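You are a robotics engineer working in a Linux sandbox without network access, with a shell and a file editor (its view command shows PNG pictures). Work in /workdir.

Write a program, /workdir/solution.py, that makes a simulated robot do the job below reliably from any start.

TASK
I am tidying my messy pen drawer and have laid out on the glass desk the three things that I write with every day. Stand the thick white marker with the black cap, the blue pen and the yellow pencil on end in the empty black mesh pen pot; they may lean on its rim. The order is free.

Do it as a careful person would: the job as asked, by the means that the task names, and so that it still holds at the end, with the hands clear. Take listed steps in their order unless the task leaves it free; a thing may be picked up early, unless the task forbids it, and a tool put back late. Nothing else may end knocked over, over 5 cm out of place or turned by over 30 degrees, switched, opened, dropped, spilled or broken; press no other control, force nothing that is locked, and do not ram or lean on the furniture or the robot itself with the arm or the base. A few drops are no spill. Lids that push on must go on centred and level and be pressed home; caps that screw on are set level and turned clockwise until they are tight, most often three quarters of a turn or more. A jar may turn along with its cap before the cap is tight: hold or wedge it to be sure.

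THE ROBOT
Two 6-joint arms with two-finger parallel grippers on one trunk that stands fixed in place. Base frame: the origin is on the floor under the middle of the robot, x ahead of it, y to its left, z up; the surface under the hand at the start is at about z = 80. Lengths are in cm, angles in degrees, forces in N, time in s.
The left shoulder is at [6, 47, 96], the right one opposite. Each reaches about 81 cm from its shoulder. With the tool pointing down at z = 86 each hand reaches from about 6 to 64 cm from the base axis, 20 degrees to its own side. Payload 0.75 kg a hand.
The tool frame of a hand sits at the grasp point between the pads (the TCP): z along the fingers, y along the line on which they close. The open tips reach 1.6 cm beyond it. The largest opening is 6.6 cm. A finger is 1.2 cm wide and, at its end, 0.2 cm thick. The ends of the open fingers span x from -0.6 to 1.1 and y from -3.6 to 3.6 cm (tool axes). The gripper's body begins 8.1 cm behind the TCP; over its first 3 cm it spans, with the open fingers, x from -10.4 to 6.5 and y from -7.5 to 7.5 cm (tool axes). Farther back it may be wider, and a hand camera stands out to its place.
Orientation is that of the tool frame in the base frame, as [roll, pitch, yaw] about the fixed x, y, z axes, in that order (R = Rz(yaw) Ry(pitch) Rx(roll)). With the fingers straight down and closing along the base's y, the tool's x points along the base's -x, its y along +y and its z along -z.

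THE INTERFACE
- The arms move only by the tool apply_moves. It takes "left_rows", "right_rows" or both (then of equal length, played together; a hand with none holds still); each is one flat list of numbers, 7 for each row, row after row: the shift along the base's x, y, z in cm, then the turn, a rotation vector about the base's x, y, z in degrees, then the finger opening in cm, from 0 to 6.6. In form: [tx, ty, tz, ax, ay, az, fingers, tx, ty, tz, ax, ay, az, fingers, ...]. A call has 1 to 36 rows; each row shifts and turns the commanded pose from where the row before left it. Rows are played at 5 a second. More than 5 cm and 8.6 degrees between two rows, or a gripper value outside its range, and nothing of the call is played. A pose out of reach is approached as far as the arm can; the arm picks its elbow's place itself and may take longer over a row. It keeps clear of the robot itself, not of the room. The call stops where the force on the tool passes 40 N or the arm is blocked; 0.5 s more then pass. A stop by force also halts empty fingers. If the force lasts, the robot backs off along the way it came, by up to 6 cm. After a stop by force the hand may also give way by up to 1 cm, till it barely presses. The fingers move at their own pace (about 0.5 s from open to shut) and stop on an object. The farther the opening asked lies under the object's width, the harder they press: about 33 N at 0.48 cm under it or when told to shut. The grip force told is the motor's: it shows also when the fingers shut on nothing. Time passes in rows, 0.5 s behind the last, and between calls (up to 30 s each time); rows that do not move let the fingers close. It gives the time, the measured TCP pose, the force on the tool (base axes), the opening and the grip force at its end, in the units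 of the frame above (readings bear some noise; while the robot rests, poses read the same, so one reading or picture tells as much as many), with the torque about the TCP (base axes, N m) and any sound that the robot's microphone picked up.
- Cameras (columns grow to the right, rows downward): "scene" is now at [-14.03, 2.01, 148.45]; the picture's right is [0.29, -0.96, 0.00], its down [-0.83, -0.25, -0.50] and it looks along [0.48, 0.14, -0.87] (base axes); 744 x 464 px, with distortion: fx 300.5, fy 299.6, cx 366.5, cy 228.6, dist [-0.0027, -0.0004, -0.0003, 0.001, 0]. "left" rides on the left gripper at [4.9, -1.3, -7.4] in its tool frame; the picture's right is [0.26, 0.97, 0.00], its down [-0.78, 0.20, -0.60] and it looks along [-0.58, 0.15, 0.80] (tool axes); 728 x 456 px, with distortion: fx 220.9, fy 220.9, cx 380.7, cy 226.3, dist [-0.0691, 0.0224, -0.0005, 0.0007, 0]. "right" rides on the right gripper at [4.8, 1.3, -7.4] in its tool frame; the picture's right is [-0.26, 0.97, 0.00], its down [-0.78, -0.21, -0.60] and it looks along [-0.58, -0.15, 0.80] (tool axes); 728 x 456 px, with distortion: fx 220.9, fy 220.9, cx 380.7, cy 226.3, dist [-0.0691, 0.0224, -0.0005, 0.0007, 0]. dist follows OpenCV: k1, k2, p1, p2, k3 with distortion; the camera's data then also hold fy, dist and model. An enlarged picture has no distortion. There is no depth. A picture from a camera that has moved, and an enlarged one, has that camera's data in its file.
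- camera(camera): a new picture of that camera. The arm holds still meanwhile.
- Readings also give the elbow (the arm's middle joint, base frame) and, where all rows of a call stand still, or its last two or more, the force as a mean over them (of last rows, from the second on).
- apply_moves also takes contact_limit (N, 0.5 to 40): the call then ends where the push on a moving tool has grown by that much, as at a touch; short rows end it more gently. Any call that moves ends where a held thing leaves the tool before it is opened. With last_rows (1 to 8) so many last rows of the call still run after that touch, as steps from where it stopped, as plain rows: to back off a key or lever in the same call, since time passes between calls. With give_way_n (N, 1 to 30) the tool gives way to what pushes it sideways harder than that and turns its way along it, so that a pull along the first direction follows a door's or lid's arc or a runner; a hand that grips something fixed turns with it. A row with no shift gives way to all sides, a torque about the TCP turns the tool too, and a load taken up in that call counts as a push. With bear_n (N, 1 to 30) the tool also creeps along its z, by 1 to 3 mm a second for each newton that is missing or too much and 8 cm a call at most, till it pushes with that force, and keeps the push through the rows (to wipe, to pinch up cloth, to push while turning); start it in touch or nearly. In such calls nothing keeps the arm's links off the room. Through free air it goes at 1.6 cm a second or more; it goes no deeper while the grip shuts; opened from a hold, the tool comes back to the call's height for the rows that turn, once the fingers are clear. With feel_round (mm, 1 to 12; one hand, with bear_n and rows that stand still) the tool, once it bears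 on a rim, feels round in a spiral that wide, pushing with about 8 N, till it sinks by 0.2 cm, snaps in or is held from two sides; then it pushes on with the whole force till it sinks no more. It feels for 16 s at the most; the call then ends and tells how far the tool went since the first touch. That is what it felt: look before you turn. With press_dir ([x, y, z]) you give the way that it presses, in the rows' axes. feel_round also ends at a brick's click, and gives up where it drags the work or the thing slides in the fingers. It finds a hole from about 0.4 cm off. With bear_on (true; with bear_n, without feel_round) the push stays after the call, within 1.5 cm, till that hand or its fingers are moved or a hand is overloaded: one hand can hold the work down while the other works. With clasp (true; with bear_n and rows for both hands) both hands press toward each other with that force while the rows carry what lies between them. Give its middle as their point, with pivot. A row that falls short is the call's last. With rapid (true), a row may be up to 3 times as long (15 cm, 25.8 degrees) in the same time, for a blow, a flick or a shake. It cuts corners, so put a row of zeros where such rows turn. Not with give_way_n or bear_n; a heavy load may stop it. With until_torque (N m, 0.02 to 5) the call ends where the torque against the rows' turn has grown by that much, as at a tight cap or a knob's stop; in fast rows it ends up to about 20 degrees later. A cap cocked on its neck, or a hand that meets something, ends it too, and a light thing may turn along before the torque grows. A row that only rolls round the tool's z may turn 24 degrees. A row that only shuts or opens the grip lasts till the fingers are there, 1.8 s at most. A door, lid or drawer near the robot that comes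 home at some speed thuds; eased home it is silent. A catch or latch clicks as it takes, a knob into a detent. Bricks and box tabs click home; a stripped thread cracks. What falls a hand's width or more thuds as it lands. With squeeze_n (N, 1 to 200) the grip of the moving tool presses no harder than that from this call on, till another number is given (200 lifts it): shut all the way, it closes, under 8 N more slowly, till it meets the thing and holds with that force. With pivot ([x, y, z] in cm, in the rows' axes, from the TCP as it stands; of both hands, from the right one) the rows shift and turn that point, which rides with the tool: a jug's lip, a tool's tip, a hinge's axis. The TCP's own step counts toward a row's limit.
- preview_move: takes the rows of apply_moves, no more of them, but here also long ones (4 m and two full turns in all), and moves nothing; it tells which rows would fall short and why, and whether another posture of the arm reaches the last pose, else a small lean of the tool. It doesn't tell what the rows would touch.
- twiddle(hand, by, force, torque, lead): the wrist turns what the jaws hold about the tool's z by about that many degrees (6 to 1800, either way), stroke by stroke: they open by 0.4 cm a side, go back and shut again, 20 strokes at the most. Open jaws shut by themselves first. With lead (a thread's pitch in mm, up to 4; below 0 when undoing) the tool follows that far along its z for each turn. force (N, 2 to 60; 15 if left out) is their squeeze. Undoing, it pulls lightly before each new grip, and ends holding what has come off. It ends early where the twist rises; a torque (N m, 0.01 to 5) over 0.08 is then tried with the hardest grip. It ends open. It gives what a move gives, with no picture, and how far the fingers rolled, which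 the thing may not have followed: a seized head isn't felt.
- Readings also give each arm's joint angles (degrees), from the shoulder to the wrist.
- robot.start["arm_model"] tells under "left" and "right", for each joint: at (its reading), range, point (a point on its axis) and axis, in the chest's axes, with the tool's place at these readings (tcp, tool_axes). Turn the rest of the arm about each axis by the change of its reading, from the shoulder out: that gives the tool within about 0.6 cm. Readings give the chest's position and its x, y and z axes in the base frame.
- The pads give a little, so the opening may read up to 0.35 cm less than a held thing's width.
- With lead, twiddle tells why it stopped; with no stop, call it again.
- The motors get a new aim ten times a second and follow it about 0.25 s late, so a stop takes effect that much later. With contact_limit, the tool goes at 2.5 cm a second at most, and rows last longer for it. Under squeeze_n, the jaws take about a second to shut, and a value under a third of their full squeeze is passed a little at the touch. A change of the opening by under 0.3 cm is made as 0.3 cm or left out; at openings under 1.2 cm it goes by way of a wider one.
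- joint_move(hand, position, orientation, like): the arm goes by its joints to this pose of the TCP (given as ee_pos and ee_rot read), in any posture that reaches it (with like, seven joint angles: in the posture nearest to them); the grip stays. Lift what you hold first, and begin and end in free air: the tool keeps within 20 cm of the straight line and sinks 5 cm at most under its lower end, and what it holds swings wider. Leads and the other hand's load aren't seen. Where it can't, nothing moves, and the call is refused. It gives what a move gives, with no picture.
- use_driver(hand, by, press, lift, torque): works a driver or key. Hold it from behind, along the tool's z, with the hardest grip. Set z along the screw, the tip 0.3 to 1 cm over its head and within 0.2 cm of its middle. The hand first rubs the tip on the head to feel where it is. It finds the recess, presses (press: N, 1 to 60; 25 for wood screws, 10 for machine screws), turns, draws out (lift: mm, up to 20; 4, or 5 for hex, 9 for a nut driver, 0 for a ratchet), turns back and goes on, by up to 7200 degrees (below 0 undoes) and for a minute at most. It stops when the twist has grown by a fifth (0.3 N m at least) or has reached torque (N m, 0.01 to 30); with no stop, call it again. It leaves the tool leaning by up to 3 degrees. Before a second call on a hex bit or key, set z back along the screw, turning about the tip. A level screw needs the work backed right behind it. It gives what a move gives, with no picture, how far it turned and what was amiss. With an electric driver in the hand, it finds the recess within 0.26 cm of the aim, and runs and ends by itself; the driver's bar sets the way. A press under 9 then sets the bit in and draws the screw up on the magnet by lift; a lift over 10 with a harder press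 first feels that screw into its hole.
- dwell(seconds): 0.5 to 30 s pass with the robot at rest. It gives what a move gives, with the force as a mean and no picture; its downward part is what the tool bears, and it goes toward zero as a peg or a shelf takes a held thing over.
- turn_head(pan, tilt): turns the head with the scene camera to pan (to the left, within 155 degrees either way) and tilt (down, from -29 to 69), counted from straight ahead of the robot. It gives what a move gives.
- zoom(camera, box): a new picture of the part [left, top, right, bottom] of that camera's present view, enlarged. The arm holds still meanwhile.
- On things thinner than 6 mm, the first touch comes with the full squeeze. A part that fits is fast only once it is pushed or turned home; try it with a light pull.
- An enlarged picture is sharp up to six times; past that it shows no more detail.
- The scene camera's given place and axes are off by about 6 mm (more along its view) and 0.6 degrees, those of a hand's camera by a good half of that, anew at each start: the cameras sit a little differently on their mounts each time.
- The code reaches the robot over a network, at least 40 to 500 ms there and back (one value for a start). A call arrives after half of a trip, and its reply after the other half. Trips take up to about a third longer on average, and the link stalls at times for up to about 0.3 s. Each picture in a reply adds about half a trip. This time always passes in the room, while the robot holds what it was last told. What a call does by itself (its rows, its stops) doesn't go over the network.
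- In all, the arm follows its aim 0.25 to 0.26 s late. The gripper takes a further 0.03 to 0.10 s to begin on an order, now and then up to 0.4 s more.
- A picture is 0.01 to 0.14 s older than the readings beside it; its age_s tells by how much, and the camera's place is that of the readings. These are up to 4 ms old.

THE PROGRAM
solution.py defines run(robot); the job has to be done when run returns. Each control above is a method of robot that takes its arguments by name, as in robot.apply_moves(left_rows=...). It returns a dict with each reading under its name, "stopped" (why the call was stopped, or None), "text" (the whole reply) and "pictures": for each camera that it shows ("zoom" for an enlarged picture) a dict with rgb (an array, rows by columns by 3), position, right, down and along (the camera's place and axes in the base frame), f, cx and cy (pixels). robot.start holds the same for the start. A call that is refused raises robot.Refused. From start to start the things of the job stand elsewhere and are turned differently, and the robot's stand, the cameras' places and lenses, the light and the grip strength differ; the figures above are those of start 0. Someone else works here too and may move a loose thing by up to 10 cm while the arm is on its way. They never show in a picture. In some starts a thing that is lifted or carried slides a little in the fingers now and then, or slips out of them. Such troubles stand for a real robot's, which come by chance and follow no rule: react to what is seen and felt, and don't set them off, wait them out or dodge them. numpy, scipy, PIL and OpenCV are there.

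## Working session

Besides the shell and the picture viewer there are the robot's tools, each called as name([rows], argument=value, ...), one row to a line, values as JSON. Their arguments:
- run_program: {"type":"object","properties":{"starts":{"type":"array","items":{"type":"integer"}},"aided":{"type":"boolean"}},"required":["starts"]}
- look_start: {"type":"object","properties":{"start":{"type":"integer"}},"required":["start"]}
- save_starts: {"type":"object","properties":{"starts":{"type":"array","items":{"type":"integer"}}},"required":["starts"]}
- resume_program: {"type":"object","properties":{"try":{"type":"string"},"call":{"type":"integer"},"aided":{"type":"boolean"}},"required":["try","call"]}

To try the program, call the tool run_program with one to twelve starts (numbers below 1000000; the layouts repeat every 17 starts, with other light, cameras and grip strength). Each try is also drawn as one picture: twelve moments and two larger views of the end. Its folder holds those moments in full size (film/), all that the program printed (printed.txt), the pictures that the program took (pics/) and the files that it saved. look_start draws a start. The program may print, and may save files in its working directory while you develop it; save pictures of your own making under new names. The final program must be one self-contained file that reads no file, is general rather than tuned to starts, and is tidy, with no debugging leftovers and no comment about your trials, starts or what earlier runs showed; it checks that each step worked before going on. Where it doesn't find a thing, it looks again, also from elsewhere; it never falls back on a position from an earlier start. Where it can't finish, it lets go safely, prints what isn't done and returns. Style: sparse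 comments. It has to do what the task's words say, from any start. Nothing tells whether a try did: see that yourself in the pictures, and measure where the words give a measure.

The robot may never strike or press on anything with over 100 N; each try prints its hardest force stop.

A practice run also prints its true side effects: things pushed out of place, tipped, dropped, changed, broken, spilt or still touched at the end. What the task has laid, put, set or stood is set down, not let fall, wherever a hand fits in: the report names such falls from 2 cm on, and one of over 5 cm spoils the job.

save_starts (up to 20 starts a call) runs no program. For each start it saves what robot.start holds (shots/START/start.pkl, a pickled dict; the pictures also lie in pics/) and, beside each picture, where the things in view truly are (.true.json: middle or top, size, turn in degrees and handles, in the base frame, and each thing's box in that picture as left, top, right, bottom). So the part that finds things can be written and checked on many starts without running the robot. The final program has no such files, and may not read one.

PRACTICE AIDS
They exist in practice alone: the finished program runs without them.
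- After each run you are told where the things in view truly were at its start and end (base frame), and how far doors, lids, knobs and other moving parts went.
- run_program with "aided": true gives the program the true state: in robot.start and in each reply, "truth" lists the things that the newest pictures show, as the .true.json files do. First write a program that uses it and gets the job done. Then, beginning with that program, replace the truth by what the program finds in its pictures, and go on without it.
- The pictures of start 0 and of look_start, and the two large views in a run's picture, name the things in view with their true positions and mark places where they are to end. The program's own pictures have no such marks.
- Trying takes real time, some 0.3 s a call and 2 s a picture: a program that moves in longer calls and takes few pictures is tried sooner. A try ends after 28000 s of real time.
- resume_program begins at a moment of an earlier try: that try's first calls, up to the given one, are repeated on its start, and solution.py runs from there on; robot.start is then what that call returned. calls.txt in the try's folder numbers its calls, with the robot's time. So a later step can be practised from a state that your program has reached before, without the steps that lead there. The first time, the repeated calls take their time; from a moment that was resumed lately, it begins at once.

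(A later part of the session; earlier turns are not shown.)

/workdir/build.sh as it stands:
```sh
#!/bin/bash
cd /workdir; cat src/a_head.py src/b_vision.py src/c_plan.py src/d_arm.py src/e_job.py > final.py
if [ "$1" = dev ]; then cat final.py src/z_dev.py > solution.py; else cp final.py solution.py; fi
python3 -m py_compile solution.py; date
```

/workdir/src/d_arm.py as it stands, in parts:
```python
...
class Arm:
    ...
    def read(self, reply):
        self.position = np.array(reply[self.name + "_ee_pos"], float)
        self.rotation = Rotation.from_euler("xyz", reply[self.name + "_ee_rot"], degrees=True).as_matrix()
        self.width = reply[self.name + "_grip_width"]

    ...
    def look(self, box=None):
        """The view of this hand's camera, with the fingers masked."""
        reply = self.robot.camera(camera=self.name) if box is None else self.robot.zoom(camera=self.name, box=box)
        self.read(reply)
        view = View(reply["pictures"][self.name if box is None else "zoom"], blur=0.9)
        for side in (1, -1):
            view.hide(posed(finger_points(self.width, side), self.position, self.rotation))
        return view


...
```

```bash
cd /workdir && cat src/e_job.py src/z_dev.py; ls runs
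```

```text
# ---------------------------------------------------------------- the job

POT_SEEN, POT_GLIMPSED = 0.45, 0.3
LYING_SEEN, LYING_GLIMPSED, NEAR_SEEN = 0.6, 0.4, 0.42
HELD_SEEN, STANDING_SEEN = 0.35, 0.3


def zoom_box(view, point, width):
    """A box of that many pixels across round the point, kept inside the view."""
    rows, columns = view.planes.shape[:2]
    size = np.array([width, width * rows / columns])
    corner = np.clip(view.pixels(point) - size / 2, 0, [columns, rows] - size)
    return [float(v) for v in (*corner, *(corner + size))]


class Job:
    def __init__(self, robot):
        self.robot = robot
        self.arms = [Arm(robot, "left"), Arm(robot, "right")]
        self.scene = None
        self.pot = None
        self.lying, self.standing = {}, {}
        self.tried = {pen: [] for pen in PENS}
        self.false_leads = {pen: [] for pen in PENS}
        self.missing = set()
        self.watch_box = None
        self.taken_from = None

    # ---- getting about

    def other(self, arm):
        return self.arms[arm is self.arms[0]]

    def travel(self, arm, position, rotation):
        pot = DESK_MIDDLE if self.pot is None else self.pot
        arm.travel(position, rotation, pot, self.standing)

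    def park(self, arm):
        position = np.array([28.0, 0.8 * arm.shoulder[1], DESK_Z + 26])
        rotation = leaning_tool(0, 0)
        if norm(arm.position - position) > 4 or angle_between(arm.rotation, rotation) > 10:
            self.travel(arm, position, rotation)

    def zoom_scene(self, point, width):
        """An enlarged scene view, that many cm across at the point."""
        pixels = width * self.scene.lens[0, 0] / norm(point - self.scene.position)
        reply = self.robot.zoom(camera="scene", box=zoom_box(self.scene, point, pixels))
        return View(reply["pictures"]["zoom"])

    def aim_head(self):
        sight = DESK_MIDDLE - self.robot.start["pictures"]["scene"]["position"]
        self.robot.turn_head(pan=float(bearing(sight)), tilt=float(np.degrees(np.arcsin(-unit(sight)[2]))))
        self.scene = View(self.robot.camera(camera="scene")["pictures"]["scene"])

    # ---- finding things

    def views_from_hands(self):
        """Yields views of the desk from the hands' cameras, with the middle of what each shows."""
        for arm, (x, y) in itertools.product(self.arms, ((32, 22), (30, 4), (44, 12))):
            spot = np.array([x, y * np.sign(arm.shoulder[1]), DESK_Z + 22])
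            rotation = leaning_tool(bearing(spot - arm.shoulder), 22)
            self.park(self.other(arm))
            arm.opening = WIDE_OPEN
            self.travel(arm, within_reach(arm.shoulder, spot, rotation), rotation)
            view = arm.look()
            yield view, view.position + rotation[:, 2] * (DESK_Z - view.position[2]) / rotation[2, 2]

    def put_pot(self, foot):
        if self.pot is not None:
            self.standing = {pen: ends + foot - self.pot for pen, ends in self.standing.items()}
        self.pot = foot

    def track_pot(self, view, reach):
        """Updates the pot's place from a scene view; tells how far it has moved, or None if it is hidden."""
        foot, score = find_pot(view, self.pot, reach)
        if norm(foot - self.pot) > 1.5 and score < POT_SEEN:
            foot, score = find_pot(view, self.pot, 1.0)
        if score < POT_GLIMPSED:
            return None
        moved = norm(foot - self.pot)
        self.put_pot(foot)
        return moved

    def locate_pot(self, view):
        foot, score = find_pot(view, DESK_MIDDLE, 32)
        if score < POT_SEEN:
            foot, score = find_pot(self.zoom_scene(foot + 5 * UP, 45), foot, 12)
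        if score < POT_SEEN:
            for hand_view, middle in self.views_from_hands():
                foot, score = find_pot(hand_view, middle, 25)
                if score > POT_SEEN:
                    break
            else:
                raise Trouble("the pen pot is not to be seen")
        self.put_pot(foot)

    def spot(self, view, pen, centre, reach, give, least):
        """The ends of the pen where the view shows it lying, or None."""
        for ends, score in find_lying(view, pen, centre, reach, give):
            ruled_out = any(norm(ends.mean(0) - lead) < 3 for lead in self.false_leads[pen])
            if score > least and not ruled_out and segment_distance(self.pot, ends) > POT_RADIUS - 0.8:
                return ends
        return None

    def search(self, pen, view):
        """Looks for a pen that the scene view does not show well."""
        for hand_view, middle in self.views_from_hands():
            ends = self.spot(hand_view, pen, middle, 24, 1.0, LYING_SEEN)
            if ends is not None:
                return ends
        return self.spot(view, pen, DESK_MIDDLE, 45, 0.5, LYING_GLIMPSED)

    def survey(self):
        """Finds the pot and the pens that still lie on the desk; returns the next one to take."""
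        for arm in self.arms:
            self.park(arm)
        view = self.zoom_scene(DESK_MIDDLE, 95)
        self.locate_pot(view)
        wanted = [pen for pen in PENS if pen not in self.standing and pen not in self.missing]
        found = {pen: self.spot(view, pen, DESK_MIDDLE, 38, 0.5, LYING_SEEN if i else LYING_GLIMPSED)
                 for i, pen in enumerate(wanted)}
        pen = wanted[0]
        if found[pen] is None:
            found[pen] = self.search(pen, view)
        self.lying = {other: ends for other, ends in found.items() if ends is not None}
        if pen not in self.lying:
            self.missing.add(pen)
            raise Trouble(f"the {pen.name} is not to be seen")
        return pen

    def watch_pot(self, watcher, busy):
        """Brings a free hand to where its camera sees the pot from the side."""
        watcher.opening = WIDE_OPEN
        self.travel(watcher, *plan_watch(watcher.shoulder, self.pot, self.scene.position, busy))
        self.watch_box = zoom_box(watcher.look(), self.pot + 13 * UP, 430)

    def see_pot(self, watcher):
        """The scene view and the watcher's view of the pot, brought to agree on it; None if it has moved."""
        scene = self.zoom_scene(self.pot + 14 * UP, 48)
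        moved = self.track_pot(scene, 12)
        if moved is None:
            raise Trouble("the pen pot is out of sight")
        side, score = align_on_pot(watcher.look(self.watch_box), self.pot)
        return [scene, side] if moved < 2.5 and score > POT_GLIMPSED else None

    def inspect_pot(self, watcher, pens):
        """Looks which of the pens stand in the pot, and how."""
        for _ in range(3):
            views = self.see_pot(watcher)
            if views is not None:
                break
            self.watch_pot(watcher, self.other(watcher).points())
        else:
            raise Trouble("the pen pot cannot be seen from the side")
        for pen in pens:
            known = self.standing.pop(pen, None)
            ends, score = fit_standing(views, pen, self.pot, (0, 1) if known is None else [known[:, 2].argmax()])
            if score > STANDING_SEEN:
                self.standing[pen] = ends

    # ---- taking a pen

    def sight_pen(self, arm, pen, ends, reach, on_desk=False):
        """The pen's place as the hand's own camera shows it."""
        view = arm.look()
        if on_desk:
            view = view.moved(np.eye(3), (DESK_Z + tip_depth(arm.rotation, arm.width) - arm.position[2]) * UP)
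        seen, score = fit_lying(view, pen, ends, reach, 1.0)
        if score < NEAR_SEEN:
            raise Trouble(f"the {pen.name} is not where it was seen")
        return seen

    def approach(self, arm, pen, grasp):
        """Brings the open fingers down round the pen, guided by the hand's camera; returns the pen's ends."""
        ends = first_seen = self.lying[pen]
        arm.opening = pick_opening(pen, grasp)
        position, rotation = grasp_pose(pen, ends, grasp)
        self.travel(arm, *arm.raised((position, rotation), DESK_Z + 11))
        try:
            ends = self.sight_pen(arm, pen, ends, 4.0)
        except Trouble:
            self.false_leads[pen].append(ends.mean(0))
            raise
        if (self.track_pot(self.zoom_scene(self.pot + 5 * UP, 48), 12) or 0) > 2:
            raise Trouble("the pen pot has been moved")
        for _ in range(4):
            position, rotation = grasp_pose(pen, ends, grasp)
            if norm(ends - first_seen).max() > 4.5:
                raise Trouble(f"the {pen.name} has been moved")
            arm.glide(position + 3.2 * UP, rotation)
            arm.settle(position + 3.2 * UP, rotation, 0.3, 2)
            ends = self.sight_pen(arm, pen, ends, 2.4)
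            position, rotation = grasp_pose(pen, ends, grasp)
            if norm((position - arm.position)[:2]) > 1.5:
                continue
            floor = DESK_Z + tip_depth(rotation, arm.opening)
            low = np.r_[position[:2], floor + 1.1]
            arm.glide(low, rotation, 1.0)
            arm.settle(low, rotation, 0.3, 2)
            touched = arm.touch_down(-UP, arm.position[2] - floor + 1.5, position)
            if touched and arm.position[2] < floor + 0.9:
                ends = self.sight_pen(arm, pen, ends, 1.6, on_desk=True)
                miss = (grasp_pose(pen, ends, grasp)[0] - arm.position) * [1, 1, 0]
                along = unit(ends[1] - ends[0])
                if abs(miss @ along) < 0.55 and norm(np.cross(miss, along)) < arm.opening / 2 - pen.radius - 0.4:
                    return ends
            arm.glide(arm.position + 5 * UP)
        raise Trouble(f"the fingers did not get round the {pen.name}")

    def pick(self, pen):
        plan = plan_grasp(self.arms, pen, self.lying[pen], self.pot, self.standing, self.lying,
                          self.scene.position, self.tried[pen])
        if plan is None:
            self.missing.add(pen)
            raise Trouble(f"no hand can take the {pen.name} where it lies")
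        arm, grasp = plan
        self.park(self.other(arm))
        self.approach(arm, pen, grasp)
        if grasp.roll:
            # The lower finger rises as it closes, so the hand has to follow it down.
            arm.set_fingers(2 * pen.radius + 0.7)
            arm.touch_down(-UP, 1.2)
        arm.set_fingers(0.0)
        if not pen.radius < arm.width < 2 * pen.radius + 0.6:
            self.tried[pen].append((arm, grasp.top))
            arm.set_fingers(pick_opening(pen, grasp))
            raise Trouble(f"the fingers missed the {pen.name}")
        arm.pen, arm.held = pen, ends_in_hand(pen, grasp)
        self.taken_from = (arm.position, arm.rotation)
        del self.lying[pen]
        arm.glide(arm.position + 6 * UP, speed=1.5)
        return arm, grasp.top

    def lay_back(self, arm):
        """Lays the held pen down where it was taken."""
        position, rotation = self.taken_from
        pen = arm.pen
        self.park(self.other(arm))
        self.travel(arm, position + 4 * UP, rotation)
        arm.touch_down(-UP, 6.0, position)
        arm.pen = None
        arm.set_fingers(release_opening(pen) + 1)

    # ---- standing it in the pot

    def choose_lane(self, arm, top, near=None):
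        lanes = free_lanes(arm.pen, self.pot, self.standing)
        _, lane, rotation = plan_insertion(arm.shoulder, arm.pen, arm.held, top, self.pot, self.standing, lanes,
                                           self.scene.position, near)
        if lane is None:
            raise Trouble(f"there is no way into the pot for the {arm.pen.name} as it is held")
        return lane, rotation

    def measure_held(self, arm, top, views, reach):
        """Updates where the pen sits in the hand, as seen against the pot; tells whether it was seen."""
        ends, score = fit_held(views, arm.pen, arm.held_ends(), top, reach)
        if score > HELD_SEEN:
            arm.held = (ends - arm.position) @ arm.rotation
        return score > HELD_SEEN

    def line_up(self, arm, top):
        """Holds the pen over a free lane into the pot, and returns that lane."""
        watcher, height = self.other(arm), entry_height(self.standing)
        for _ in range(3):
            self.track_pot(self.zoom_scene(self.pot + 5 * UP, 48), 12)
            lane, rotation = self.choose_lane(arm, top)
            self.park(watcher)
            self.travel(arm, *lane_pose(lane, arm.held, top, rotation, height + 1))
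            self.watch_pot(watcher, arm.points())
            views = self.see_pot(watcher)
            if views is None or not self.measure_held(arm, top, views, 6.0):
                continue
            lane, rotation = self.choose_lane(arm, top, arm.rotation)
            if angle_between(rotation, arm.rotation) < 35:
                arm.glide(*lane_pose(lane, arm.held, top, rotation, height))
                return lane
        raise Trouble(f"the {arm.pen.name} could not be lined up with the pot")

    def lower(self, arm, top, lane):
        """Lowers the pen along the lane till it stands on the pot's floor; False if the pot went away."""
        watcher, anchor = self.other(arm), self.pot
        rim = DESK_Z + POT_HEIGHT
        for height in (entry_height(self.standing), rim + 1.2, rim - 4.5):
            for _ in range(3):
                pose = lane_pose(lane, arm.held, top, arm.rotation, height)
                arm.glide(*pose, speed=1.2)
                arm.settle(*pose)
                views = self.see_pot(watcher)
                if views is None:
                    return False
                lane, anchor = lane._replace(foot=lane.foot + self.pot - anchor), self.pot
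                self.measure_held(arm, top, views, 3.0)
                line = np.array([lane.foot, lane.foot + 40 * lane.up])
                off = segment_distance(arm.held_ends(), line)
                if off[1 - top] < 0.5 and off[top] < 1.0:
                    break
        pose = lane_pose(lane, arm.held, top, arm.rotation, lane.foot[2] + 1.2)
        arm.glide(*pose, speed=0.8)
        arm.settle(*pose, rounds=2)
        position, rotation = lane_pose(lane, arm.held, top, arm.rotation, lane.foot[2])
        beyond = clearance(posed(hand_points(arm.width), position, rotation), self.pot, {}) - 0.2
        arm.touch_down(-lane.up, (arm.position - position) @ lane.up + np.clip(beyond, 0, 1.2), position)
        if arm.held_ends()[1 - top, 2] > lane.foot[2] + 1.6:
            raise Trouble(f"the {arm.pen.name} does not reach the pot's floor")
        return True

    def stand(self, arm, top):
        pen = arm.pen
        for _ in range(3):
            lane = self.line_up(arm, top)
            if self.lower(arm, top, lane):
                break
            self.back_out(arm)
        else:
            raise Trouble("the pen pot does not stay in place")
        self.standing[pen] = arm.held_ends()
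        arm.pen = None
        arm.set_fingers(release_opening(pen))
        arm.glide(arm.position + 7 * lane.up, speed=1.2)
        self.park(arm)
        self.inspect_pot(self.other(arm), list(self.standing))
        if pen not in self.standing:
            raise Trouble(f"the {pen.name} is not seen in the pot")

    def back_out(self, arm):
        """Raises a hand, and the pen in it, clear of the desk and the pot."""
        direction, lowest = UP, arm.points()[:, 2].min()
        if arm.pen is not None:
            ends = arm.held_ends()
            along = unit(ends[ends[:, 2].argmax()] - ends[ends[:, 2].argmin()])
            direction = along if along[2] > 0.8 else UP
        rise = entry_height(self.standing) - lowest
        if rise > 0:
            arm.glide(within_reach(arm.shoulder, arm.position + direction * rise / direction[2], arm.rotation), speed=1.5)

    # ---- the whole of it

    def free_hands(self):
        for arm in sorted(self.arms, key=lambda a: a.pen is None):
            if arm.pen is not None:
                self.back_out(arm)
                self.lay_back(arm)
        for arm in self.arms:
            self.back_out(arm)
            self.park(arm)

    def work(self):
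        self.aim_head()
        dropped = []
        for _ in range(14):
            if len(self.standing) + len(self.missing) == len(PENS):
                break
            pen = None
            try:
                if dropped:
                    self.free_hands()
                    self.watch_pot(self.arms[0], self.arms[1].points())
                    self.inspect_pot(self.arms[0], list(self.standing) + dropped)
                    dropped = []
                    continue
                pen = self.survey()
                self.stand(*self.pick(pen))
            except Trouble as trouble:
                print(f"Trying again: {trouble}.")
                if pen is not None and pen not in self.lying and pen not in self.standing:
                    dropped = [pen]
                try:
                    self.free_hands()
                except Trouble as more:
                    print(f"While clearing the hands: {more}.")


def run(robot):
    job = Job(robot)
    try:
        job.work()
        job.free_hands()
    except (Trouble, robot.Refused) as trouble:
        print(f"Stopped: {trouble}.")
    left = [pen.name for pen in PENS if pen not in job.standing]
    print("Not done: not in the pot: " + ", ".join(left) + "." if left else "All three stand in the pot.")


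# ---- development logging
import pickle, time, sys
np.set_printoptions(precision=2, suppress=True, linewidth=200)
_log = open('log.txt', 'w', buffering=1); _n = [0]; _T = {}; _now = [0.0]; _Tt = {}
TN = {'marker': 'marker pen', 'blue pen': 'rubber-grip pen', 'pencil': 'pencil'}
def say(*a): print(f'{_now[0]:6.1f}', *a, file=_log)
class _Robot:
    def __init__(s, r): s.r = r; s.start = r.start; s.Refused = r.Refused; s.note(r.start); s.calls = 0
    def note(s, rep):
        _now[0] = rep.get('time_s', _now[0])
        if rep.get('pictures'):
            for t in rep.get('truth') or []:
                if 'centre' in t: _T[t['name']] = t; _Tt[t['name']] = _now[0]
    def __getattr__(s, k):
        def f(**kw):
            rep = getattr(s.r, k)(**kw); s.note(rep); s.calls += 1
            if k == 'apply_moves':
                h = 'left' if 'left_rows' in kw else 'right'
                print(s.calls, _now[0], h, len(kw[h + '_rows']) // 7, np.reshape(kw[h + '_rows'], (-1, 7))[:, :3].sum(0), rep[h + '_ee_pos'], rep[h + '_force'], rep[h + '_grip_width'], rep[h + '_joint angles'], rep['text'].split('head pan')[1].partition('\n')[2], file=open('moves.txt', 'a'))
            return rep
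        return f
_vi = View.__init__
def _init(s, picture, blur=0.7): _vi(s, picture, blur); s.pic = picture; s.blur = blur; s.hulls = []
View.__init__ = _init
_vh = View.hide
def _hide(s, pts): _vh(s, pts); s.hulls.append(pts)
View.hide = _hide
def _pack(x):
    if isinstance(x, View): return dict(VIEW=1, pic={k: (cv2.imencode('.png', v)[1] if k == 'rgb' else v) for k, v in x.pic.items()}, blur=x.blur, hulls=x.hulls, position=x.position, axes=x.axes)
    if isinstance(x, Pen): return x.name
    if isinstance(x, list): return [_pack(v) for v in x]
    return x
def _true(pen):
    t = _T.get(TN[pen.name])
    return 'unknown' if not t else f"true {t['centre']} yaw {t['yaw']} z {t['foot_top_z']} age {_now[0] - _Tt[TN[pen.name]]:.0f}"
_depth = [0]
def _wrap(name, text):
    f = globals()[name]
    def g(*a, **k):
        _depth[0] += 1; t0 = time.process_time()
        try: r = f(*a, **k)
        finally: _depth[0] -= 1
        if not _depth[0]:
            _n[0] += 1; say(f'#{_n[0]} {name}', text(a, r), f'({time.process_time() - t0:.1f}s)')
            if name.startswith(('fi', 'al')): pickle.dump(dict(fn=name, args=[_pack(v) for v in a], result=r if name != 'align_on_pot' else r[1], truth=dict(_T), age={k: _now[0] - v for k, v in _Tt.items()}), open(f'd{_n[0]:03d}_{name}.pkl', 'wb'))
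        return r
    globals()[name] = g
def _e(e): return f'{e.mean(0)} yaw {bearing(e[1] - e[0]):.0f} z {e[:, 2]}'
_wrap('find_pot', lambda a, r: f"{r[0][:2]} {r[1]:.2f} true {_T.get('pen pot', {}).get('centre')}")
_wrap('align_on_pot', lambda a, r: f'{r[1]:.2f} {Rotation.from_matrix(r[0].axes.T @ a[0].axes).as_rotvec(degrees=True)} {r[0].position - a[0].position}')
_wrap('find_lying', lambda a, r: f'{a[1].name} {_e(r[0][0])} {np.array([x[1] for x in r[:4]])} {_true(a[1])}')
_wrap('fit_lying', lambda a, r: f'{a[1].name} {_e(r[0])} {r[1]:.2f} {_true(a[1])}')
_wrap('fit_held', lambda a, r: f'{a[1].name} {_e(r[0])} {r[1]:.2f} shift {(r[0] - a[2]).ravel()} {_true(a[1])}')
_wrap('fit_standing', lambda a, r: f'{a[1].name} {_e(r[0])} {r[1]:.2f} {_true(a[1])}')
_wrap('plan_grasp', lambda a, r: r and f'{r[0].name} {r[1]}')
_wrap('plan_insertion', lambda a, r: f'cost {r[0]:.1f}' + ('' if r[1] is None else f' foot {r[1].foot - a[4]} up {r[1].up} z {r[2][:, 2]}'))
_td = Arm.touch_down
def _touch(s, d, limit, target=None):
    z = s.position[2]; r = _td(s, d, limit, target); say('touch', s.name, r, f'from {z} to {s.position} limit {limit:.1f} target {target}'); return r
Arm.touch_down = _touch
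_sf = Arm.set_fingers
def _set(s, o): _sf(s, o); say('fingers', s.name, round(o, 1), s.width, f'call {s.robot.calls}')
Arm.set_fingers = _set
_ti = Trouble.__init__
def _tr(s, m): _ti(s, m); say('TROUBLE', m)
Trouble.__init__ = _tr
_run = run
def run(robot): _run(_Robot(robot))
002_start0
003_start0
004_start1
005_start1
006_start0
006_start10
006_start15
006_start3
006_start6
006_start7
```

run_program(starts=[0,3], aided=true)

```text
start 0: the program crashed; ended at 24 s after 7 calls; force stops 0; side effects: none; picture: runs/007_start0/film.png
truly, at the start (base frame, cm): marker pen middle [27.4, -13.9, 80.9], turned 96.0 degrees; pen pot top [36.8, 17.4, 80.4], turned -86.0 degrees; pencil middle [25.7, 22.4, 80.4], turned -123.0 degrees; rubber-grip pen middle [44.0, -10.9, 80.5], turned -92.0 degrees; pen pot middle [36.8, 17.4, 84.9], turned -86.0 degrees; computer mouse middle [58.0, 22.0, 82.2], turned -82.0 degrees; mouse mat middle [57.5, 21.5, 80.2], turned -90.0 degrees; dial middle [73.0, 24.0, 84.8], turned to 0.0 degrees (shut 0.0, open 355.0); timer middle [73.0, 24.0, 81.7], turned -100.0 degrees; mobile phone middle [70.0, 0.7, 80.5], turned -115.0 degrees
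truly, at the end (base frame, cm): marker pen middle [27.4, -13.9, 80.9], turned 96.0 degrees; pen pot top [36.8, 17.4, 80.4], turned -86.0 degrees; pencil middle [25.7, 22.4, 80.4], turned -123.0 degrees; rubber-grip pen middle [44.0, -10.9, 80.5], turned -92.0 degrees; pen pot middle [36.8, 17.4, 84.9], turned -86.0 degrees; computer mouse middle [58.0, 22.0, 82.2], turned -82.0 degrees; mouse mat middle [57.5, 21.5, 80.2], turned -90.0 degrees
truly, parts that move: dial turns from 0 (shut) to 355 (open) degrees: 0 at the start, 0 to 0 on the way, 0 at the end
Traceback (most recent call last):
  File "solution.py", line 1133, in run
    def run(robot): _run(_Robot(robot))
                    ~~~~^^^^^^^^^^^^^^^
  File "solution.py", line 1058, in run
    job.work()
    ~~~~~~~~^^
  File "solution.py", line 1044, in work
    self.stand(*self.pick(pen))
                ~~~~~~~~~^^^^^
  File "solution.py", line 900, in pick
    self.approach(arm, pen, grasp)
    ~~~~~~~~~~~~~^^^^^^^^^^^^^^^^^
  File "solution.py", line 862, in approach
    ends = self.sight_pen(arm, pen, ends, 4.0)
  File "solution.py", line 847, in sight_pen
    view = arm.look()
  File "solution.py", line 669, in look
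    self.read(reply)
    ~~~~~~~~~^^^^^^^
  File "solution.py", line 583, in read
    self.position = np.array(reply[self.name + "_ee_pos"], float)
                             ~~~~~^^^^^^^^^^^^^^^^^^^^^^^
KeyError: 'right_ee_pos'

start 3: the program crashed; ended at 24 s after 7 calls; force stops 0; side effects: none; picture: runs/007_start3/film.png
truly, at the start (base frame, cm): marker pen middle [45.7, -23.4, 80.9], turned -112.0 degrees; pen pot top [44.9, -7.9, 80.4], turned -123.0 degrees; pencil middle [45.8, 12.3, 80.4], turned -125.0 degrees; rubber-grip pen middle [61.3, -18.6, 80.5], turned -159.0 degrees; pen pot middle [44.9, -7.9, 84.9], turned -123.0 degrees; computer mouse middle [63.0, 17.0, 82.2], turned -82.0 degrees; mouse mat middle [62.5, 16.5, 80.2], turned -90.0 degrees
truly, at the end (base frame, cm): marker pen middle [45.7, -23.4, 80.9], turned -112.0 degrees; pen pot top [44.9, -7.9, 80.4], turned -123.0 degrees; pencil middle [45.8, 12.3, 80.4], turned -125.0 degrees; rubber-grip pen middle [61.3, -18.6, 80.5], turned -159.0 degrees; pen pot middle [44.9, -7.9, 84.9], turned -123.0 degrees; mobile phone middle [75.0, -4.3, 80.5], turned -115.0 degrees; yellow order book cover middle [65.1, -4.9, 63.0], turned to -0.0 degrees (shut 0.0, open 185.0); yellow order book middle [64.7, -5.0, 62.5], turned -6.0 degrees
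truly, parts that move: yellow order book cover turns from 0 (shut) to 185 (open) degrees: -0 at the start, -0 to -0 on the way, -0 at the end
Traceback (most recent call last):
  File "solution.py", line 1133, in run
    def run(robot): _run(_Robot(robot))
                    ~~~~^^^^^^^^^^^^^^^
  File "solution.py", line 1058, in run
    job.work()
    ~~~~~~~~^^
  File "solution.py", line 1044, in work
    self.stand(*self.pick(pen))
                ~~~~~~~~~^^^^^
  File "solution.py", line 900, in pick
    self.approach(arm, pen, grasp)
    ~~~~~~~~~~~~~^^^^^^^^^^^^^^^^^
  File "solution.py", line 862, in approach
    ends = self.sight_pen(arm, pen, ends, 4.0)
  File "solution.py", line 847, in sight_pen
    view = arm.look()
  File "solution.py", line 669, in look
    self.read(reply)
    ~~~~~~~~~^^^^^^^
  File "solution.py", line 583, in read
    self.position = np.array(reply[self.name + "_ee_pos"], float)
                             ~~~~~^^^^^^^^^^^^^^^^^^^^^^^
KeyError: 'right_ee_pos'
```

```bash
cd /workdir && python3 - <<'E'
import re
s=open('src/d_arm.py').read()
s=s.replace("""self.robot.zoom(camera=self.name, box=box)
        self.read(reply)
""","""self.robot.zoom(camera=self.name, box=box)
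""")
open('src/d_arm.py','w').write(s)
E
./build.sh dev; cat runs/007_start0/log.txt; cat runs/007_start0/calls.txt | cut -c1-200; ls runs/007_start0
```

```text
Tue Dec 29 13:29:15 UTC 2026
   8.6 #1 find_pot [35.   15.88] 0.70 true [36.8, 17.4, 84.9] (1.1s)
   8.6 #2 find_lying marker [ 26.14 -14.92  80.87] yaw 95 z [80.87 80.87] [0.9  0.85 0.72 0.61] true [27.4, -13.9, 80.9] yaw 96.0 z [80.0, 81.8] age 0 (2.7s)
   8.6 #3 find_lying blue pen [ 42.71 -11.9   80.48] yaw -94 z [80.48 80.48] [0.69 0.67 0.48 0.47] true [44.0, -10.9, 80.5] yaw -92.0 z [80.0, 81.0] age 0 (2.7s)
   8.6 #4 find_lying pencil [24.25 20.75 80.38] yaw -124 z [80.38 80.38] [0.8  0.78 0.72 0.71] true [25.7, 22.4, 80.4] yaw -123.0 z [80.0, 80.8] age 0 (2.7s)
   8.6 #5 plan_grasp right Grasp(top=1, side=-1, tilt=28, roll=0, skew=0) (0.9s)
1 1.4 s turn_head
2 1.6 s camera
3 4.8 s apply_moves
4 8.6 s apply_moves
5 8.8 s zoom
6 23.6 s apply_moves
7 23.8 s camera
calls.txt
d001_find_pot.pkl
d002_find_lying.pkl
d003_find_lying.pkl
d004_find_lying.pkl
film
film.png
log.txt
moves.txt
pics
printed.txt
solution.py
```

run_program(starts=[0,3], aided=true)

```text
start 0: the program ran to its end; ended at 1028 s after 709 calls; force stops 0; side effects: none; picture: runs/008_start0/film.png
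truly, at the start (base frame, cm): marker pen middle [27.4, -13.9, 80.9], turned 96.0 degrees; pen pot top [36.8, 17.4, 80.4], turned -86.0 degrees; pencil middle [25.7, 22.4, 80.4], turned -123.0 degrees; rubber-grip pen middle [44.0, -10.9, 80.5], turned -92.0 degrees; pen pot middle [36.8, 17.4, 84.9], turned -86.0 degrees; computer mouse middle [58.0, 22.0, 82.2], turned -82.0 degrees; mouse mat middle [57.5, 21.5, 80.2], turned -90.0 degrees; dial middle [73.0, 24.0, 84.8], turned to 0.0 degrees (shut 0.0, open 355.0); timer middle [73.0, 24.0, 81.7], turned -100.0 degrees; mobile phone middle [70.0, 0.7, 80.5], turned -115.0 degrees
truly, at the end (base frame, cm): marker pen middle [26.7, -10.4, 81.0], turned 95.0 degrees; pen pot top [36.8, 17.4, 80.4], turned -86.0 degrees; pencil middle [25.7, 22.4, 80.4], turned -123.0 degrees; rubber-grip pen middle [44.0, -10.9, 80.5], turned -92.0 degrees; pen pot middle [36.8, 17.4, 84.9], turned -86.0 degrees; computer mouse middle [58.0, 22.0, 82.2], turned -82.0 degrees; mouse mat middle [57.5, 21.5, 80.2], turned -90.0 degrees
truly, parts that move: dial turns from 0 (shut) to 355 (open) degrees: 0 at the start, 0 to 0 on the way, 0 at the end; yellow order book cover turns from 0 (shut) to 185 (open) degrees: -0 at the start, -0 to -0 on the way, -0 at the end; computer power button slides from 0 (shut) to 2 (open) mm: -0 at the start, -0 to -0 on the way, -0 at the end; phone side button slides from 0 (shut) to 1 (open) mm: -0 at the start, -0 to -0 on the way, -0 at the end
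Trying again: the marker left the fingers.
Trying again: the fingers did not get round the blue pen.
Trying again: the fingers did not get round the blue pen.
Trying again: the fingers did not get round the blue pen.
Trying again: the fingers did not get round the blue pen.
Trying again: the fingers did not get round the blue pen.
Trying again: the fingers did not get round the blue pen.
Trying again: the fingers did not get round the blue pen.
Trying again: the fingers did not get round the blue pen.
Trying again: the fingers did not get round the blue pen.
Trying again: the fingers did not get round the blue pen.
Trying again: the fingers did not get round the blue pen.
Trying again: the fingers did not get round the blue pen.
Not done: not in the pot: blue pen, pencil.

start 3: the program ran to its end; ended at 655 s after 372 calls; force stops 0; side effects: none; picture: runs/008_start3/film.png
truly, at the start (base frame, cm): marker pen middle [45.7, -23.4, 80.9], turned -112.0 degrees; pen pot top [44.9, -7.9, 80.4], turned -123.0 degrees; pencil middle [45.8, 12.3, 80.4], turned -125.0 degrees; rubber-grip pen middle [61.3, -18.6, 80.5], turned -159.0 degrees; pen pot middle [44.9, -7.9, 84.9], turned -123.0 degrees; computer mouse middle [63.0, 17.0, 82.2], turned -82.0 degrees; mouse mat middle [62.5, 16.5, 80.2], turned -90.0 degrees
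truly, at the end (base frame, cm): marker pen middle [46.3, -23.4, 80.9], turned -111.0 degrees; pen pot top [44.9, -7.9, 80.4], turned -123.0 degrees; pencil middle [45.8, 12.3, 80.4], turned -125.0 degrees; rubber-grip pen middle [63.7, -21.3, 80.4], turned -165.0 degrees; pen pot middle [44.9, -7.9, 84.9], turned -123.0 degrees
truly, parts that move: yellow order book cover turns from 0 (shut) to 185 (open) degrees: -0 at the start, -0 to -0 on the way, -0 at the end; top drawer slides from 0 (shut) to 300 (open) mm: 0 at the start, 0 to 0 on the way, 0 at the end; dial turns from 0 (shut) to 355 (open) degrees: 0 at the start, 0 to 0 on the way, 0 at the end; computer power button slides from 0 (shut) to 2 (open) mm: -0 at the start, -0 to -0 on the way, -0 at the end; phone side button slides from 0 (shut) to 1 (open) mm: -0 at the start, -0 to -0 on the way, -0 at the end; maroon notebook cover turns from 0 (shut) to 180 (open) degrees: 0 at the start, 0 to 0 on the way, 0 at the end; red hardback notebook cover turns from 0 (shut) to 185 (open) degrees: -0 at the start, -0 to -0 on the way, -0 at the end; lilac notebook cover turns from 0 (shut) to 180 (open) degrees: 0 at the start, 0 to 0 on the way, 0 at the end
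Trying again: there is no way into the pot for the marker as it is held.
Trying again: there is no way into the pot for the blue pen as it is held.
Trying again: there is no way into the pot for the blue pen as it is held.
Trying again: there is no way into the pot for the blue pen as it is held.
Trying again: there is no way into the pot for the blue pen as it is held.
Trying again: there is no way into the pot for the blue pen as it is held.
Trying again: there is no way into the pot for the blue pen as it is held.
Not done: not in the pot: blue pen, pencil.
```

```bash
cd /workdir; head -42 runs/008_start0/log.txt | cut -c1-230; echo; head -36 runs/008_start3/log.txt | cut -c1-230
```

```text
   8.6 #1 find_pot [35.06 15.94] 0.69 true [36.8, 17.4, 84.9] (1.0s)
   8.6 #2 find_lying marker [ 26.16 -14.88  80.87] yaw 96 z [80.87 80.87] [0.9  0.84 0.72 0.6 ] true [27.4, -13.9, 80.9] yaw 96.0 z [80.0, 81.8] age 0 (2.4s)
   8.6 #3 find_lying blue pen [ 42.74 -11.87  80.48] yaw -94 z [80.48 80.48] [0.69 0.68 0.48 0.47] true [44.0, -10.9, 80.5] yaw -92.0 z [80.0, 81.0] age 0 (2.2s)
   8.6 #4 find_lying pencil [24.25 20.75 80.38] yaw -124 z [80.38 80.38] [0.79 0.78 0.71 0.71] true [25.7, 22.4, 80.4] yaw -123.0 z [80.0, 80.8] age 0 (2.4s)
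   8.6 #5 plan_grasp right Grasp(top=1, side=-1, tilt=28, roll=0, skew=0) (0.8s)
  22.2 #6 fit_lying marker [ 28.82 -14.48  80.87] yaw 98 z [80.87 80.87] 0.82 true [27.4, -13.9, 80.9] yaw 96.0 z [80.0, 81.8] age 0 (0.3s)
  22.2 #7 find_pot [34.94 15.88] 0.76 true [36.8, 17.4, 84.9] (0.1s)
  26.2 #8 fit_lying marker [ 28.43 -13.99  80.87] yaw 97 z [80.87 80.87] 0.82 true [27.4, -13.9, 80.9] yaw 96.0 z [80.0, 81.8] age 0 (0.1s)
  35.2 touch right True from 82.72 to [27.86 -9.1  81.9 ] limit 2.5 target [27.83 -9.08 81.67]
  35.2 #9 fit_lying marker [ 28.34 -13.91  80.87] yaw 98 z [80.87 80.87] 0.72 true [27.4, -13.9, 80.9] yaw 96.0 z [80.0, 81.8] age 0 (0.0s)
  37.3 fingers right 0.0 1.9 call 20
  39.4 #10 find_pot [34.94 15.88] 0.76 true [36.8, 17.4, 84.9] (0.1s)
  39.4 #11 plan_insertion cost 3.3 foot [0.  1.2 0.6] up [-0.   -0.22  0.97] z [-0.1   0.96 -0.26] (0.0s)
  42.1 TROUBLE the marker left the fingers
  50.3 #12 find_pot [34.94 15.88] 0.75 true [36.8, 17.4, 84.9] (0.1s)
  50.3 #13 align_on_pot 0.49 [-6.19 -4.68 -1.4 ] [ 0.24 -0.79 -0.44] (0.3s)
  50.3 #14 fit_standing marker [35.82 13.68 88.43] yaw 42 z [94.8  82.05] 0.47 true [26.7, -10.4, 81.0] yaw 95.0 z [79.6, 82.3] age 0 (1.0s)
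  56.8 #15 find_pot [35.06 15.94] 0.69 true [36.8, 17.4, 84.9] (0.7s)
  56.8 #16 find_lying blue pen [ 42.74 -11.87  80.48] yaw -94 z [80.48 80.48] [0.7  0.68 0.49 0.47] true [44.0, -10.9, 80.5] yaw -92.0 z [80.0, 81.0] age 0 (3.0s)
  56.8 #17 find_lying pencil [24.28 20.8  80.38] yaw -124 z [80.38 80.38] [0.78 0.77 0.7  0.7 ] true [25.7, 22.4, 80.4] yaw -123.0 z [80.0, 80.8] age 0 (2.8s)
  56.8 #18 plan_grasp left Grasp(top=0, side=-1, tilt=28, roll=8, skew=0) (0.9s)
  70.6 #19 fit_lying blue pen [44.53 -9.87 80.48] yaw -94 z [80.48 80.48] 0.69 true [44.0, -10.9, 80.5] yaw -92.0 z [80.0, 81.0] age 0 (0.2s)
  70.6 #20 find_pot [34.94 15.88] 0.77 true [36.8, 17.4, 84.9] (0.1s)
  73.2 #21 fit_lying blue pen [44.   -9.54 80.48] yaw -95 z [80.48 80.48] 0.68 true [44.0, -10.9, 80.5] yaw -92.0 z [80.0, 81.0] age 0 (0.1s)
  85.3 touch left True from 83.01 to [44.34 -4.5  80.65] limit 2.6 target [44.26 -4.4  81.74]
  85.3 #22 fit_lying blue pen [ 43.44 -10.25  80.48] yaw -95 z [80.48 80.48] 0.80 true [44.0, -10.9, 80.5] yaw -92.0 z [80.0, 81.0] age 0 (0.0s)
  89.0 #23 fit_lying blue pen [43.89 -9.68 80.48] yaw -96 z [80.48 80.48] 0.75 true [44.0, -10.9, 80.5] yaw -92.0 z [80.0, 81.0] age 0 (0.1s)
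 110.3 touch left True from 83.65 to [44.24 -4.48 80.65] limit 3.2 target [44.22 -4.52 81.74]
 110.3 #24 fit_lying blue pen [ 43.36 -10.26  80.48] yaw -96 z [80.48 80.48] 0.81 true [44.0, -10.9, 80.5] yaw -92.0 z [80.0, 81.0] age 0 (0.0s)
 115.2 #25 fit_lying blue pen [43.87 -9.66 80.48] yaw -95 z [80.48 80.48] 0.72 true [44.0, -10.9, 80.5] yaw -92.0 z [80.0, 81.0] age 0 (0.0s)
 136.5 touch left True from 83.88 to [44.21 -4.53 80.66] limit 3.4 target [44.17 -4.47 81.74]
 136.5 #26 fit_lying blue pen [ 43.28 -10.53  80.48] yaw -96 z [80.48 80.48] 0.80 true [44.0, -10.9, 80.5] yaw -92.0 z [80.0, 81.0] age 0 (0.0s)
 140.1 #27 fit_lying blue pen [43.9  -9.74 80.48] yaw -96 z [80.48 80.48] 0.72 true [44.0, -10.9, 80.5] yaw -92.0 z [80.0, 81.0] age 0 (0.1s)
 146.9 touch left True from 83.43 to [44.31 -4.64 83.47] limit 3.0 target [44.23 -4.57 81.74]
 148.7 TROUBLE the fingers did not get round the blue pen
 157.0 #28 find_pot [35.06 15.94] 0.69 true [36.8, 17.4, 84.9] (0.7s)
 157.0 #29 find_lying blue pen [ 42.74 -11.87  80.48] yaw -94 z [80.48 80.48] [0.69 0.68 0.48 0.47] true [44.0, -10.9, 80.5] yaw -92.0 z [80.0, 81.0] age 0 (2.3s)
 157.0 #30 find_lying pencil [24.25 20.75 80.38] yaw -124 z [80.38 80.38] [0.79 0.71 0.7  0.67] true [25.7, 22.4, 80.4] yaw -123.0 z [80.0, 80.8] age 0 (2.2s)
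 157.0 #31 plan_grasp left Grasp(top=0, side=-1, tilt=28, roll=8, skew=0) (0.8s)
 168.9 #32 fit_lying blue pen [44.52 -9.87 80.48] yaw -95 z [80.48 80.48] 0.70 true [44.0, -10.9, 80.5] yaw -92.0 z [80.0, 81.0] age 0 (0.2s)
 168.9 #33 find_pot [34.94 15.88] 0.77 true [36.8, 17.4, 84.9] (0.1s)
 171.6 #34 fit_lying blue pen [43.94 -9.57 80.48] yaw -95 z [80.48 80.48] 0.66 true [44.0, -10.9, 80.5] yaw -92.0 z [80.0, 81.0] age 0 (0.1s)

   8.6 #1 find_pot [44.63 -7.25] 0.63 true [44.9, -7.9, 84.9] (1.0s)
   8.6 #2 find_lying marker [ 46.13 -22.81  80.87] yaw -111 z [80.87 80.87] [0.76 0.68 0.68 0.63] true [45.7, -23.4, 80.9] yaw -112.0 z [80.0, 81.8] age 0 (2.4s)
   8.6 #3 find_lying blue pen [ 61.35 -18.05  80.48] yaw -161 z [80.48 80.48] [0.68 0.55 0.51 0.5 ] true [61.3, -18.6, 80.5] yaw -159.0 z [80.0, 81.0] age 0 (2.3s)
   8.6 #4 find_lying pencil [45.77 12.72 80.38] yaw -126 z [80.38 80.38] [0.7  0.65 0.63 0.6 ] true [45.8, 12.3, 80.4] yaw -125.0 z [80.0, 80.8] age 0 (2.3s)
   8.6 #5 plan_grasp right Grasp(top=1, side=-1, tilt=28, roll=0, skew=0) (0.7s)
  22.1 #6 fit_lying marker [ 44.96 -23.71  80.87] yaw -107 z [80.87 80.87] 0.71 true [45.7, -23.4, 80.9] yaw -112.0 z [80.0, 81.8] age 0 (0.3s)
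  22.1 #7 find_pot [44.57 -7.31] 0.68 true [44.9, -7.9, 84.9] (0.1s)
  24.7 #8 fit_lying marker [ 44.3  -23.03  80.87] yaw -105 z [80.87 80.87] 0.71 true [45.7, -23.4, 80.9] yaw -112.0 z [80.0, 81.8] age 0 (0.1s)
  34.8 touch right True from 82.79 to [ 43.11 -27.71  80.95] limit 2.6 target [ 43.02 -27.76  81.67]
  34.8 #9 fit_lying marker [ 44.16 -22.3   80.87] yaw -105 z [80.87 80.87] 0.65 true [45.7, -23.4, 80.9] yaw -112.0 z [80.0, 81.8] age 0 (0.0s)
  36.7 fingers right 0.0 1.88 call 21
  38.7 #10 find_pot [44.57 -7.31] 0.69 true [44.9, -7.9, 84.9] (0.1s)
  38.7 #11 plan_insertion cost 2.6 foot [ 0.  -1.2  0.6] up [0.   0.22 0.97] z [ 0.1   0.75 -0.65] (0.0s)
  50.3 #12 find_pot [44.57 -7.31] 0.69 true [44.9, -7.9, 84.9] (0.1s)
  50.3 #13 align_on_pot 0.56 [ 3.86 -1.93 -5.  ] [-0.02  1.82  0.93] (0.3s)
  50.3 #14 fit_held marker [ 44.05  -3.72 102.79] yaw 79 z [ 96.09 109.49] 0.83 shift [-1.01  1.3   1.42 -0.93 -0.68  1.81] true [45.3, -4.2, 102.0] yaw 64.0 z [95.1, 108.8] age 0 (0.6s)
  50.3 #15 plan_insertion cost inf (0.0s)
  50.3 TROUBLE there is no way into the pot for the marker as it is held
  81.8 touch right True from 85.9 to [ 43.58 -27.83  80.93] limit 6.0 target [ 43.48 -27.88  80.92]
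  83.4 fingers right 4.1 3.96 call 49
  94.7 #16 find_pot [44.57 -7.31] 0.69 true [44.9, -7.9, 84.9] (0.1s)
  94.7 #17 align_on_pot 0.64 [ 3.5   1.27 -2.31] [-0.    0.11  0.06] (0.2s)
  94.7 #18 fit_standing marker [46.16 -5.15 87.25] yaw -36 z [93.67 80.83] 0.51 true [46.3, -23.4, 80.9] yaw -111.0 z [80.0, 81.8] age 0 (0.9s)
 100.7 #19 find_pot [44.57 -7.25] 0.65 true [44.9, -7.9, 84.9] (0.7s)
 100.7 #20 find_lying blue pen [ 61.33 -18.05  80.48] yaw -160 z [80.48 80.48] [0.7  0.56 0.51 0.51] true [61.3, -18.6, 80.5] yaw -159.0 z [80.0, 81.0] age 0 (2.3s)
 100.7 #21 find_lying pencil [45.76 12.66 80.38] yaw -126 z [80.38 80.38] [0.7  0.66 0.64 0.61] true [45.8, 12.3, 80.4] yaw -125.0 z [80.0, 80.8] age 0 (2.3s)
 100.7 #22 plan_grasp right Grasp(top=1, side=-1, tilt=28, roll=0, skew=-9) (0.7s)
 112.7 #23 fit_lying blue pen [ 61.86 -18.43  80.48] yaw -155 z [80.48 80.48] 0.71 true [61.3, -18.6, 80.5] yaw -159.0 z [80.0, 81.0] age 0 (0.2s)
 112.7 #24 find_pot [44.57 -7.31] 0.69 true [44.9, -7.9, 84.9] (0.1s)
 116.2 #25 fit_lying blue pen [ 61.2  -17.64  80.48] yaw -154 z [80.48 80.48] 0.73 true [61.3, -18.6, 80.5] yaw -159.0 z [80.0, 81.0] age 0 (0.1s)
 125.5 touch right True from 82.7 to [ 57.13 -19.47  81.57] limit 2.5 target [ 57.05 -19.57  81.67]
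 125.5 #26 fit_lying blue pen [ 60.98 -17.05  80.48] yaw -154 z [80.48 80.48] 0.82 true [61.3, -18.6, 80.5] yaw -159.0 z [80.0, 81.0] age 0 (0.0s)
 127.4 fingers right 0.0 0.8 call 73
 129.4 #27 find_pot [44.57 -7.31] 0.69 true [44.9, -7.9, 84.9] (0.1s)
 129.4 #28 plan_insertion cost 3.4 foot [ 0.6  -0.9   0.51] up [-0.19  0.11  0.97] z [-0.21  0.76 -0.61] (0.0s)
 138.9 #29 find_pot [44.57 -7.31] 0.69 true [44.9, -7.9, 84.9] (0.1s)
```

```bash
cd /workdir && awk '$2>68 && $2<150' runs/008_start0/moves.txt | cut -d']' -f1-3 | awk '{$1=$1};1' | head -75
```

```text
31 70.6 left 26 [ 15.18 -44.27 -15.17] [43.09, -6.47, 90.75] [6.2, -8.1, 6.8
34 73.2 left 5 [ 1.66 1.66 -5.81] [44.64, -4.92, 85.19] [5.0, -6.2, 5.7
36 75.3 left 5 [-0.38 0.52 -2.16] [44.33, -4.3, 83.01] [5.8, -5.1, 5.8
37 76.5 left 2 [-0.04 -0.05 -0.3 ] [44.29, -4.24, 82.54] [-3.7, 3.3, 5.2
38 77.6 left 2 [-0.02 -0.08 -0.3 ] [44.27, -4.29, 82.17] [-4.4, 5.6, 3.8
39 78.7 left 2 [-0.01 -0.06 -0.3 ] [44.23, -4.38, 82.0] [-0.2, 1.7, 6.1
40 79.8 left 2 [ 0.01 -0.01 -0.3 ] [44.23, -4.39, 81.67] [-0.9, 1.2, 5.1
41 80.9 left 2 [ 0.01 -0.01 -0.3 ] [44.24, -4.38, 81.4] [-0.6, 1.0, 4.8
42 82.0 left 2 [ 0.01 -0.01 -0.3 ] [44.25, -4.42, 81.04] [-1.9, 2.9, 5.3
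43 83.1 left 2 [ 0. 0.01 -0.3 ] [44.29, -4.46, 80.82] [2.8, -2.0, 4.9
44 84.2 left 2 [-0.02 0.03 -0.3 ] [44.27, -4.46, 80.65] [0.2, 1.6, 8.0
45 85.3 left 2 [-0.01 0.03 -0.3 ] [44.34, -4.5, 80.65] [7.3, -5.2, 10.5
47 87.5 left 5 [0. 0. 5.] [43.78, -3.85, 81.77] [-2.6, 2.5, -7.6
48 89.0 left 4 [-0.08 -1.41 3.17] [43.9, -5.23, 84.89] [-3.5, 4.1, -8.9
50 91.1 left 5 [ 0.32 0.71 -1.86] [44.1, -5.0, 84.22] [16.6, -19.2, -2.3
51 92.4 left 3 [ 0.12 0.48 -1.19] [44.33, -4.52, 83.75] [13.7, -13.9, 0.2
52 93.7 left 3 [-0.11 0. -0.72] [44.3, -4.35, 83.65] [-14.3, 17.5, 0.5
53 94.8 left 2 [-0.04 -0.08 -0.3 ] [44.32, -4.37, 83.67] [-15.7, 19.0, 2.0
54 95.9 left 2 [-0.05 -0.07 -0.3 ] [44.23, -4.53, 83.54] [-13.0, 16.9, 3.1
55 97.0 left 2 [-0.01 0.01 -0.3 ] [44.28, -4.56, 83.26] [-11.2, 14.6, 4.0
56 98.1 left 2 [-0.03 0.02 -0.3 ] [44.39, -4.67, 83.33] [0.1, 0.3, 5.3
57 99.2 left 2 [-0.09 0.08 -0.3 ] [44.32, -4.71, 83.09] [5.5, -6.0, 5.4
58 100.3 left 2 [-0.05 0.1 -0.3 ] [44.2, -4.6, 82.73] [6.0, -6.2, 5.8
59 101.5 left 2 [ 0.01 0.04 -0.3 ] [44.24, -4.63, 82.58] [5.1, -5.0, 6.1
60 102.6 left 2 [-0.01 0.06 -0.3 ] [44.21, -4.64, 82.29] [6.0, -5.3, 5.1
61 103.7 left 2 [ 0. 0.06 -0.3 ] [44.13, -4.56, 82.02] [4.7, -6.1, 6.0
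62 104.8 left 2 [ 0.04 0.02 -0.3 ] [44.12, -4.52, 81.56] [4.0, -4.6, 5.9
63 105.9 left 2 [ 0.05 0. -0.3 ] [44.1, -4.51, 81.24] [1.2, -0.9, 5.9
64 107.0 left 2 [ 0.06 -0. -0.3 ] [44.12, -4.5, 80.93] [-1.5, 0.8, 5.2
65 108.1 left 2 [ 0.05 -0.01 -0.3 ] [44.13, -4.44, 80.67] [-5.3, 6.3, 7.2
66 109.2 left 2 [ 0.04 -0.04 -0.3 ] [44.16, -4.46, 80.67] [-10.2, 10.4, 8.5
67 110.3 left 2 [ 0.03 -0.03 -0.3 ] [44.24, -4.48, 80.65] [-17.3, 22.0, 11.3
69 112.3 left 5 [0. 0. 5.] [43.88, -4.02, 81.71] [-2.9, 2.4, -8.7
70 113.8 left 4 [-0.2 -1.24 3.23] [43.98, -5.27, 84.99] [-1.3, 1.6, -9.0
71 115.2 left 3 [-0.3 0.01 -0.05] [43.85, -5.36, 85.13] [12.0, -13.9, -6.2
73 117.2 left 5 [ 0.32 0.89 -2.1 ] [43.93, -4.71, 83.81] [17.6, -20.2, -2.4
74 118.5 left 3 [ 0.24 0.24 -0.78] [44.3, -4.55, 83.88] [9.9, -11.6, 0.9
75 119.8 left 3 [-0.13 0.08 -0.85] [44.34, -4.59, 83.88] [-0.5, -0.4, 1.5
76 121.0 left 2 [-0.08 0.06 -0.3 ] [44.25, -4.54, 83.74] [7.9, -8.5, 3.3
77 122.0 left 2 [-0.04 0.03 -0.3 ] [44.22, -4.49, 83.51] [8.0, -8.4, 5.3
78 123.2 left 2 [-0.02 0.01 -0.3 ] [44.26, -4.52, 83.5] [5.5, -5.4, 5.1
79 124.3 left 2 [-0.04 0.02 -0.3 ] [44.21, -4.48, 83.26] [6.4, -6.1, 5.5
80 125.4 left 2 [-0.02 0. -0.3 ] [44.27, -4.51, 83.09] [4.7, -6.0, 6.5
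81 126.5 left 2 [-0.05 0.02 -0.3 ] [44.19, -4.43, 82.8] [5.9, -5.0, 5.8
82 127.6 left 2 [-0.01 -0.02 -0.3 ] [44.19, -4.43, 82.46] [2.8, -2.7, 5.7
83 128.7 left 2 [-0.01 -0.02 -0.3 ] [44.2, -4.45, 82.18] [4.0, -4.5, 6.1
84 129.8 left 2 [-0.01 -0.01 -0.3 ] [44.2, -4.43, 81.88] [4.2, -3.8, 6.4
85 130.9 left 2 [-0.01 -0.02 -0.3 ] [44.21, -4.44, 81.57] [5.9, -4.5, 5.4
86 132.1 left 2 [-0.02 -0.02 -0.3 ] [44.16, -4.44, 81.2] [2.3, -0.1, 6.0
87 133.2 left 2 [ 0.01 -0.02 -0.3 ] [44.14, -4.46, 80.89] [2.7, -2.5, 5.6
88 134.3 left 2 [ 0.02 -0.01 -0.3 ] [44.13, -4.46, 80.65] [-0.5, 3.1, 6.6
89 135.4 left 2 [ 0.02 -0.01 -0.3 ] [44.15, -4.48, 80.65] [-3.2, 5.0, 8.6
90 136.5 left 2 [ 0.01 0. -0.3 ] [44.21, -4.53, 80.66] [-1.7, 2.9, 10.6
92 138.6 left 5 [0. 0. 5.] [43.68, -3.89, 81.62] [-1.6, 3.2, -8.9
93 140.1 left 4 [-0.04 -1.64 3.32] [43.83, -5.62, 84.82] [-2.8, 3.3, -8.2
95 142.1 left 5 [ 0.4 1.05 -1.79] [44.18, -4.92, 83.76] [20.6, -22.9, -4.1
96 143.4 left 3 [ 0.05 0.35 -0.73] [44.3, -4.58, 83.49] [18.3, -20.7, -3.3
97 144.7 left 3 [-0.07 0.01 -0.46] [44.37, -4.49, 83.43] [2.0, -1.6, -2.8
98 145.8 left 2 [-0.07 -0.04 -0.3 ] [44.37, -4.49, 83.45] [6.5, -7.3, -1.6
99 146.9 left 2 [-0.07 -0.04 -0.3 ] [44.31, -4.64, 83.47] [8.9, -8.7, 0.4
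100 148.7 left 5 [0. 0. 5.] [44.08, -4.44, 86.36] [-2.6, 3.9, -9.4
```

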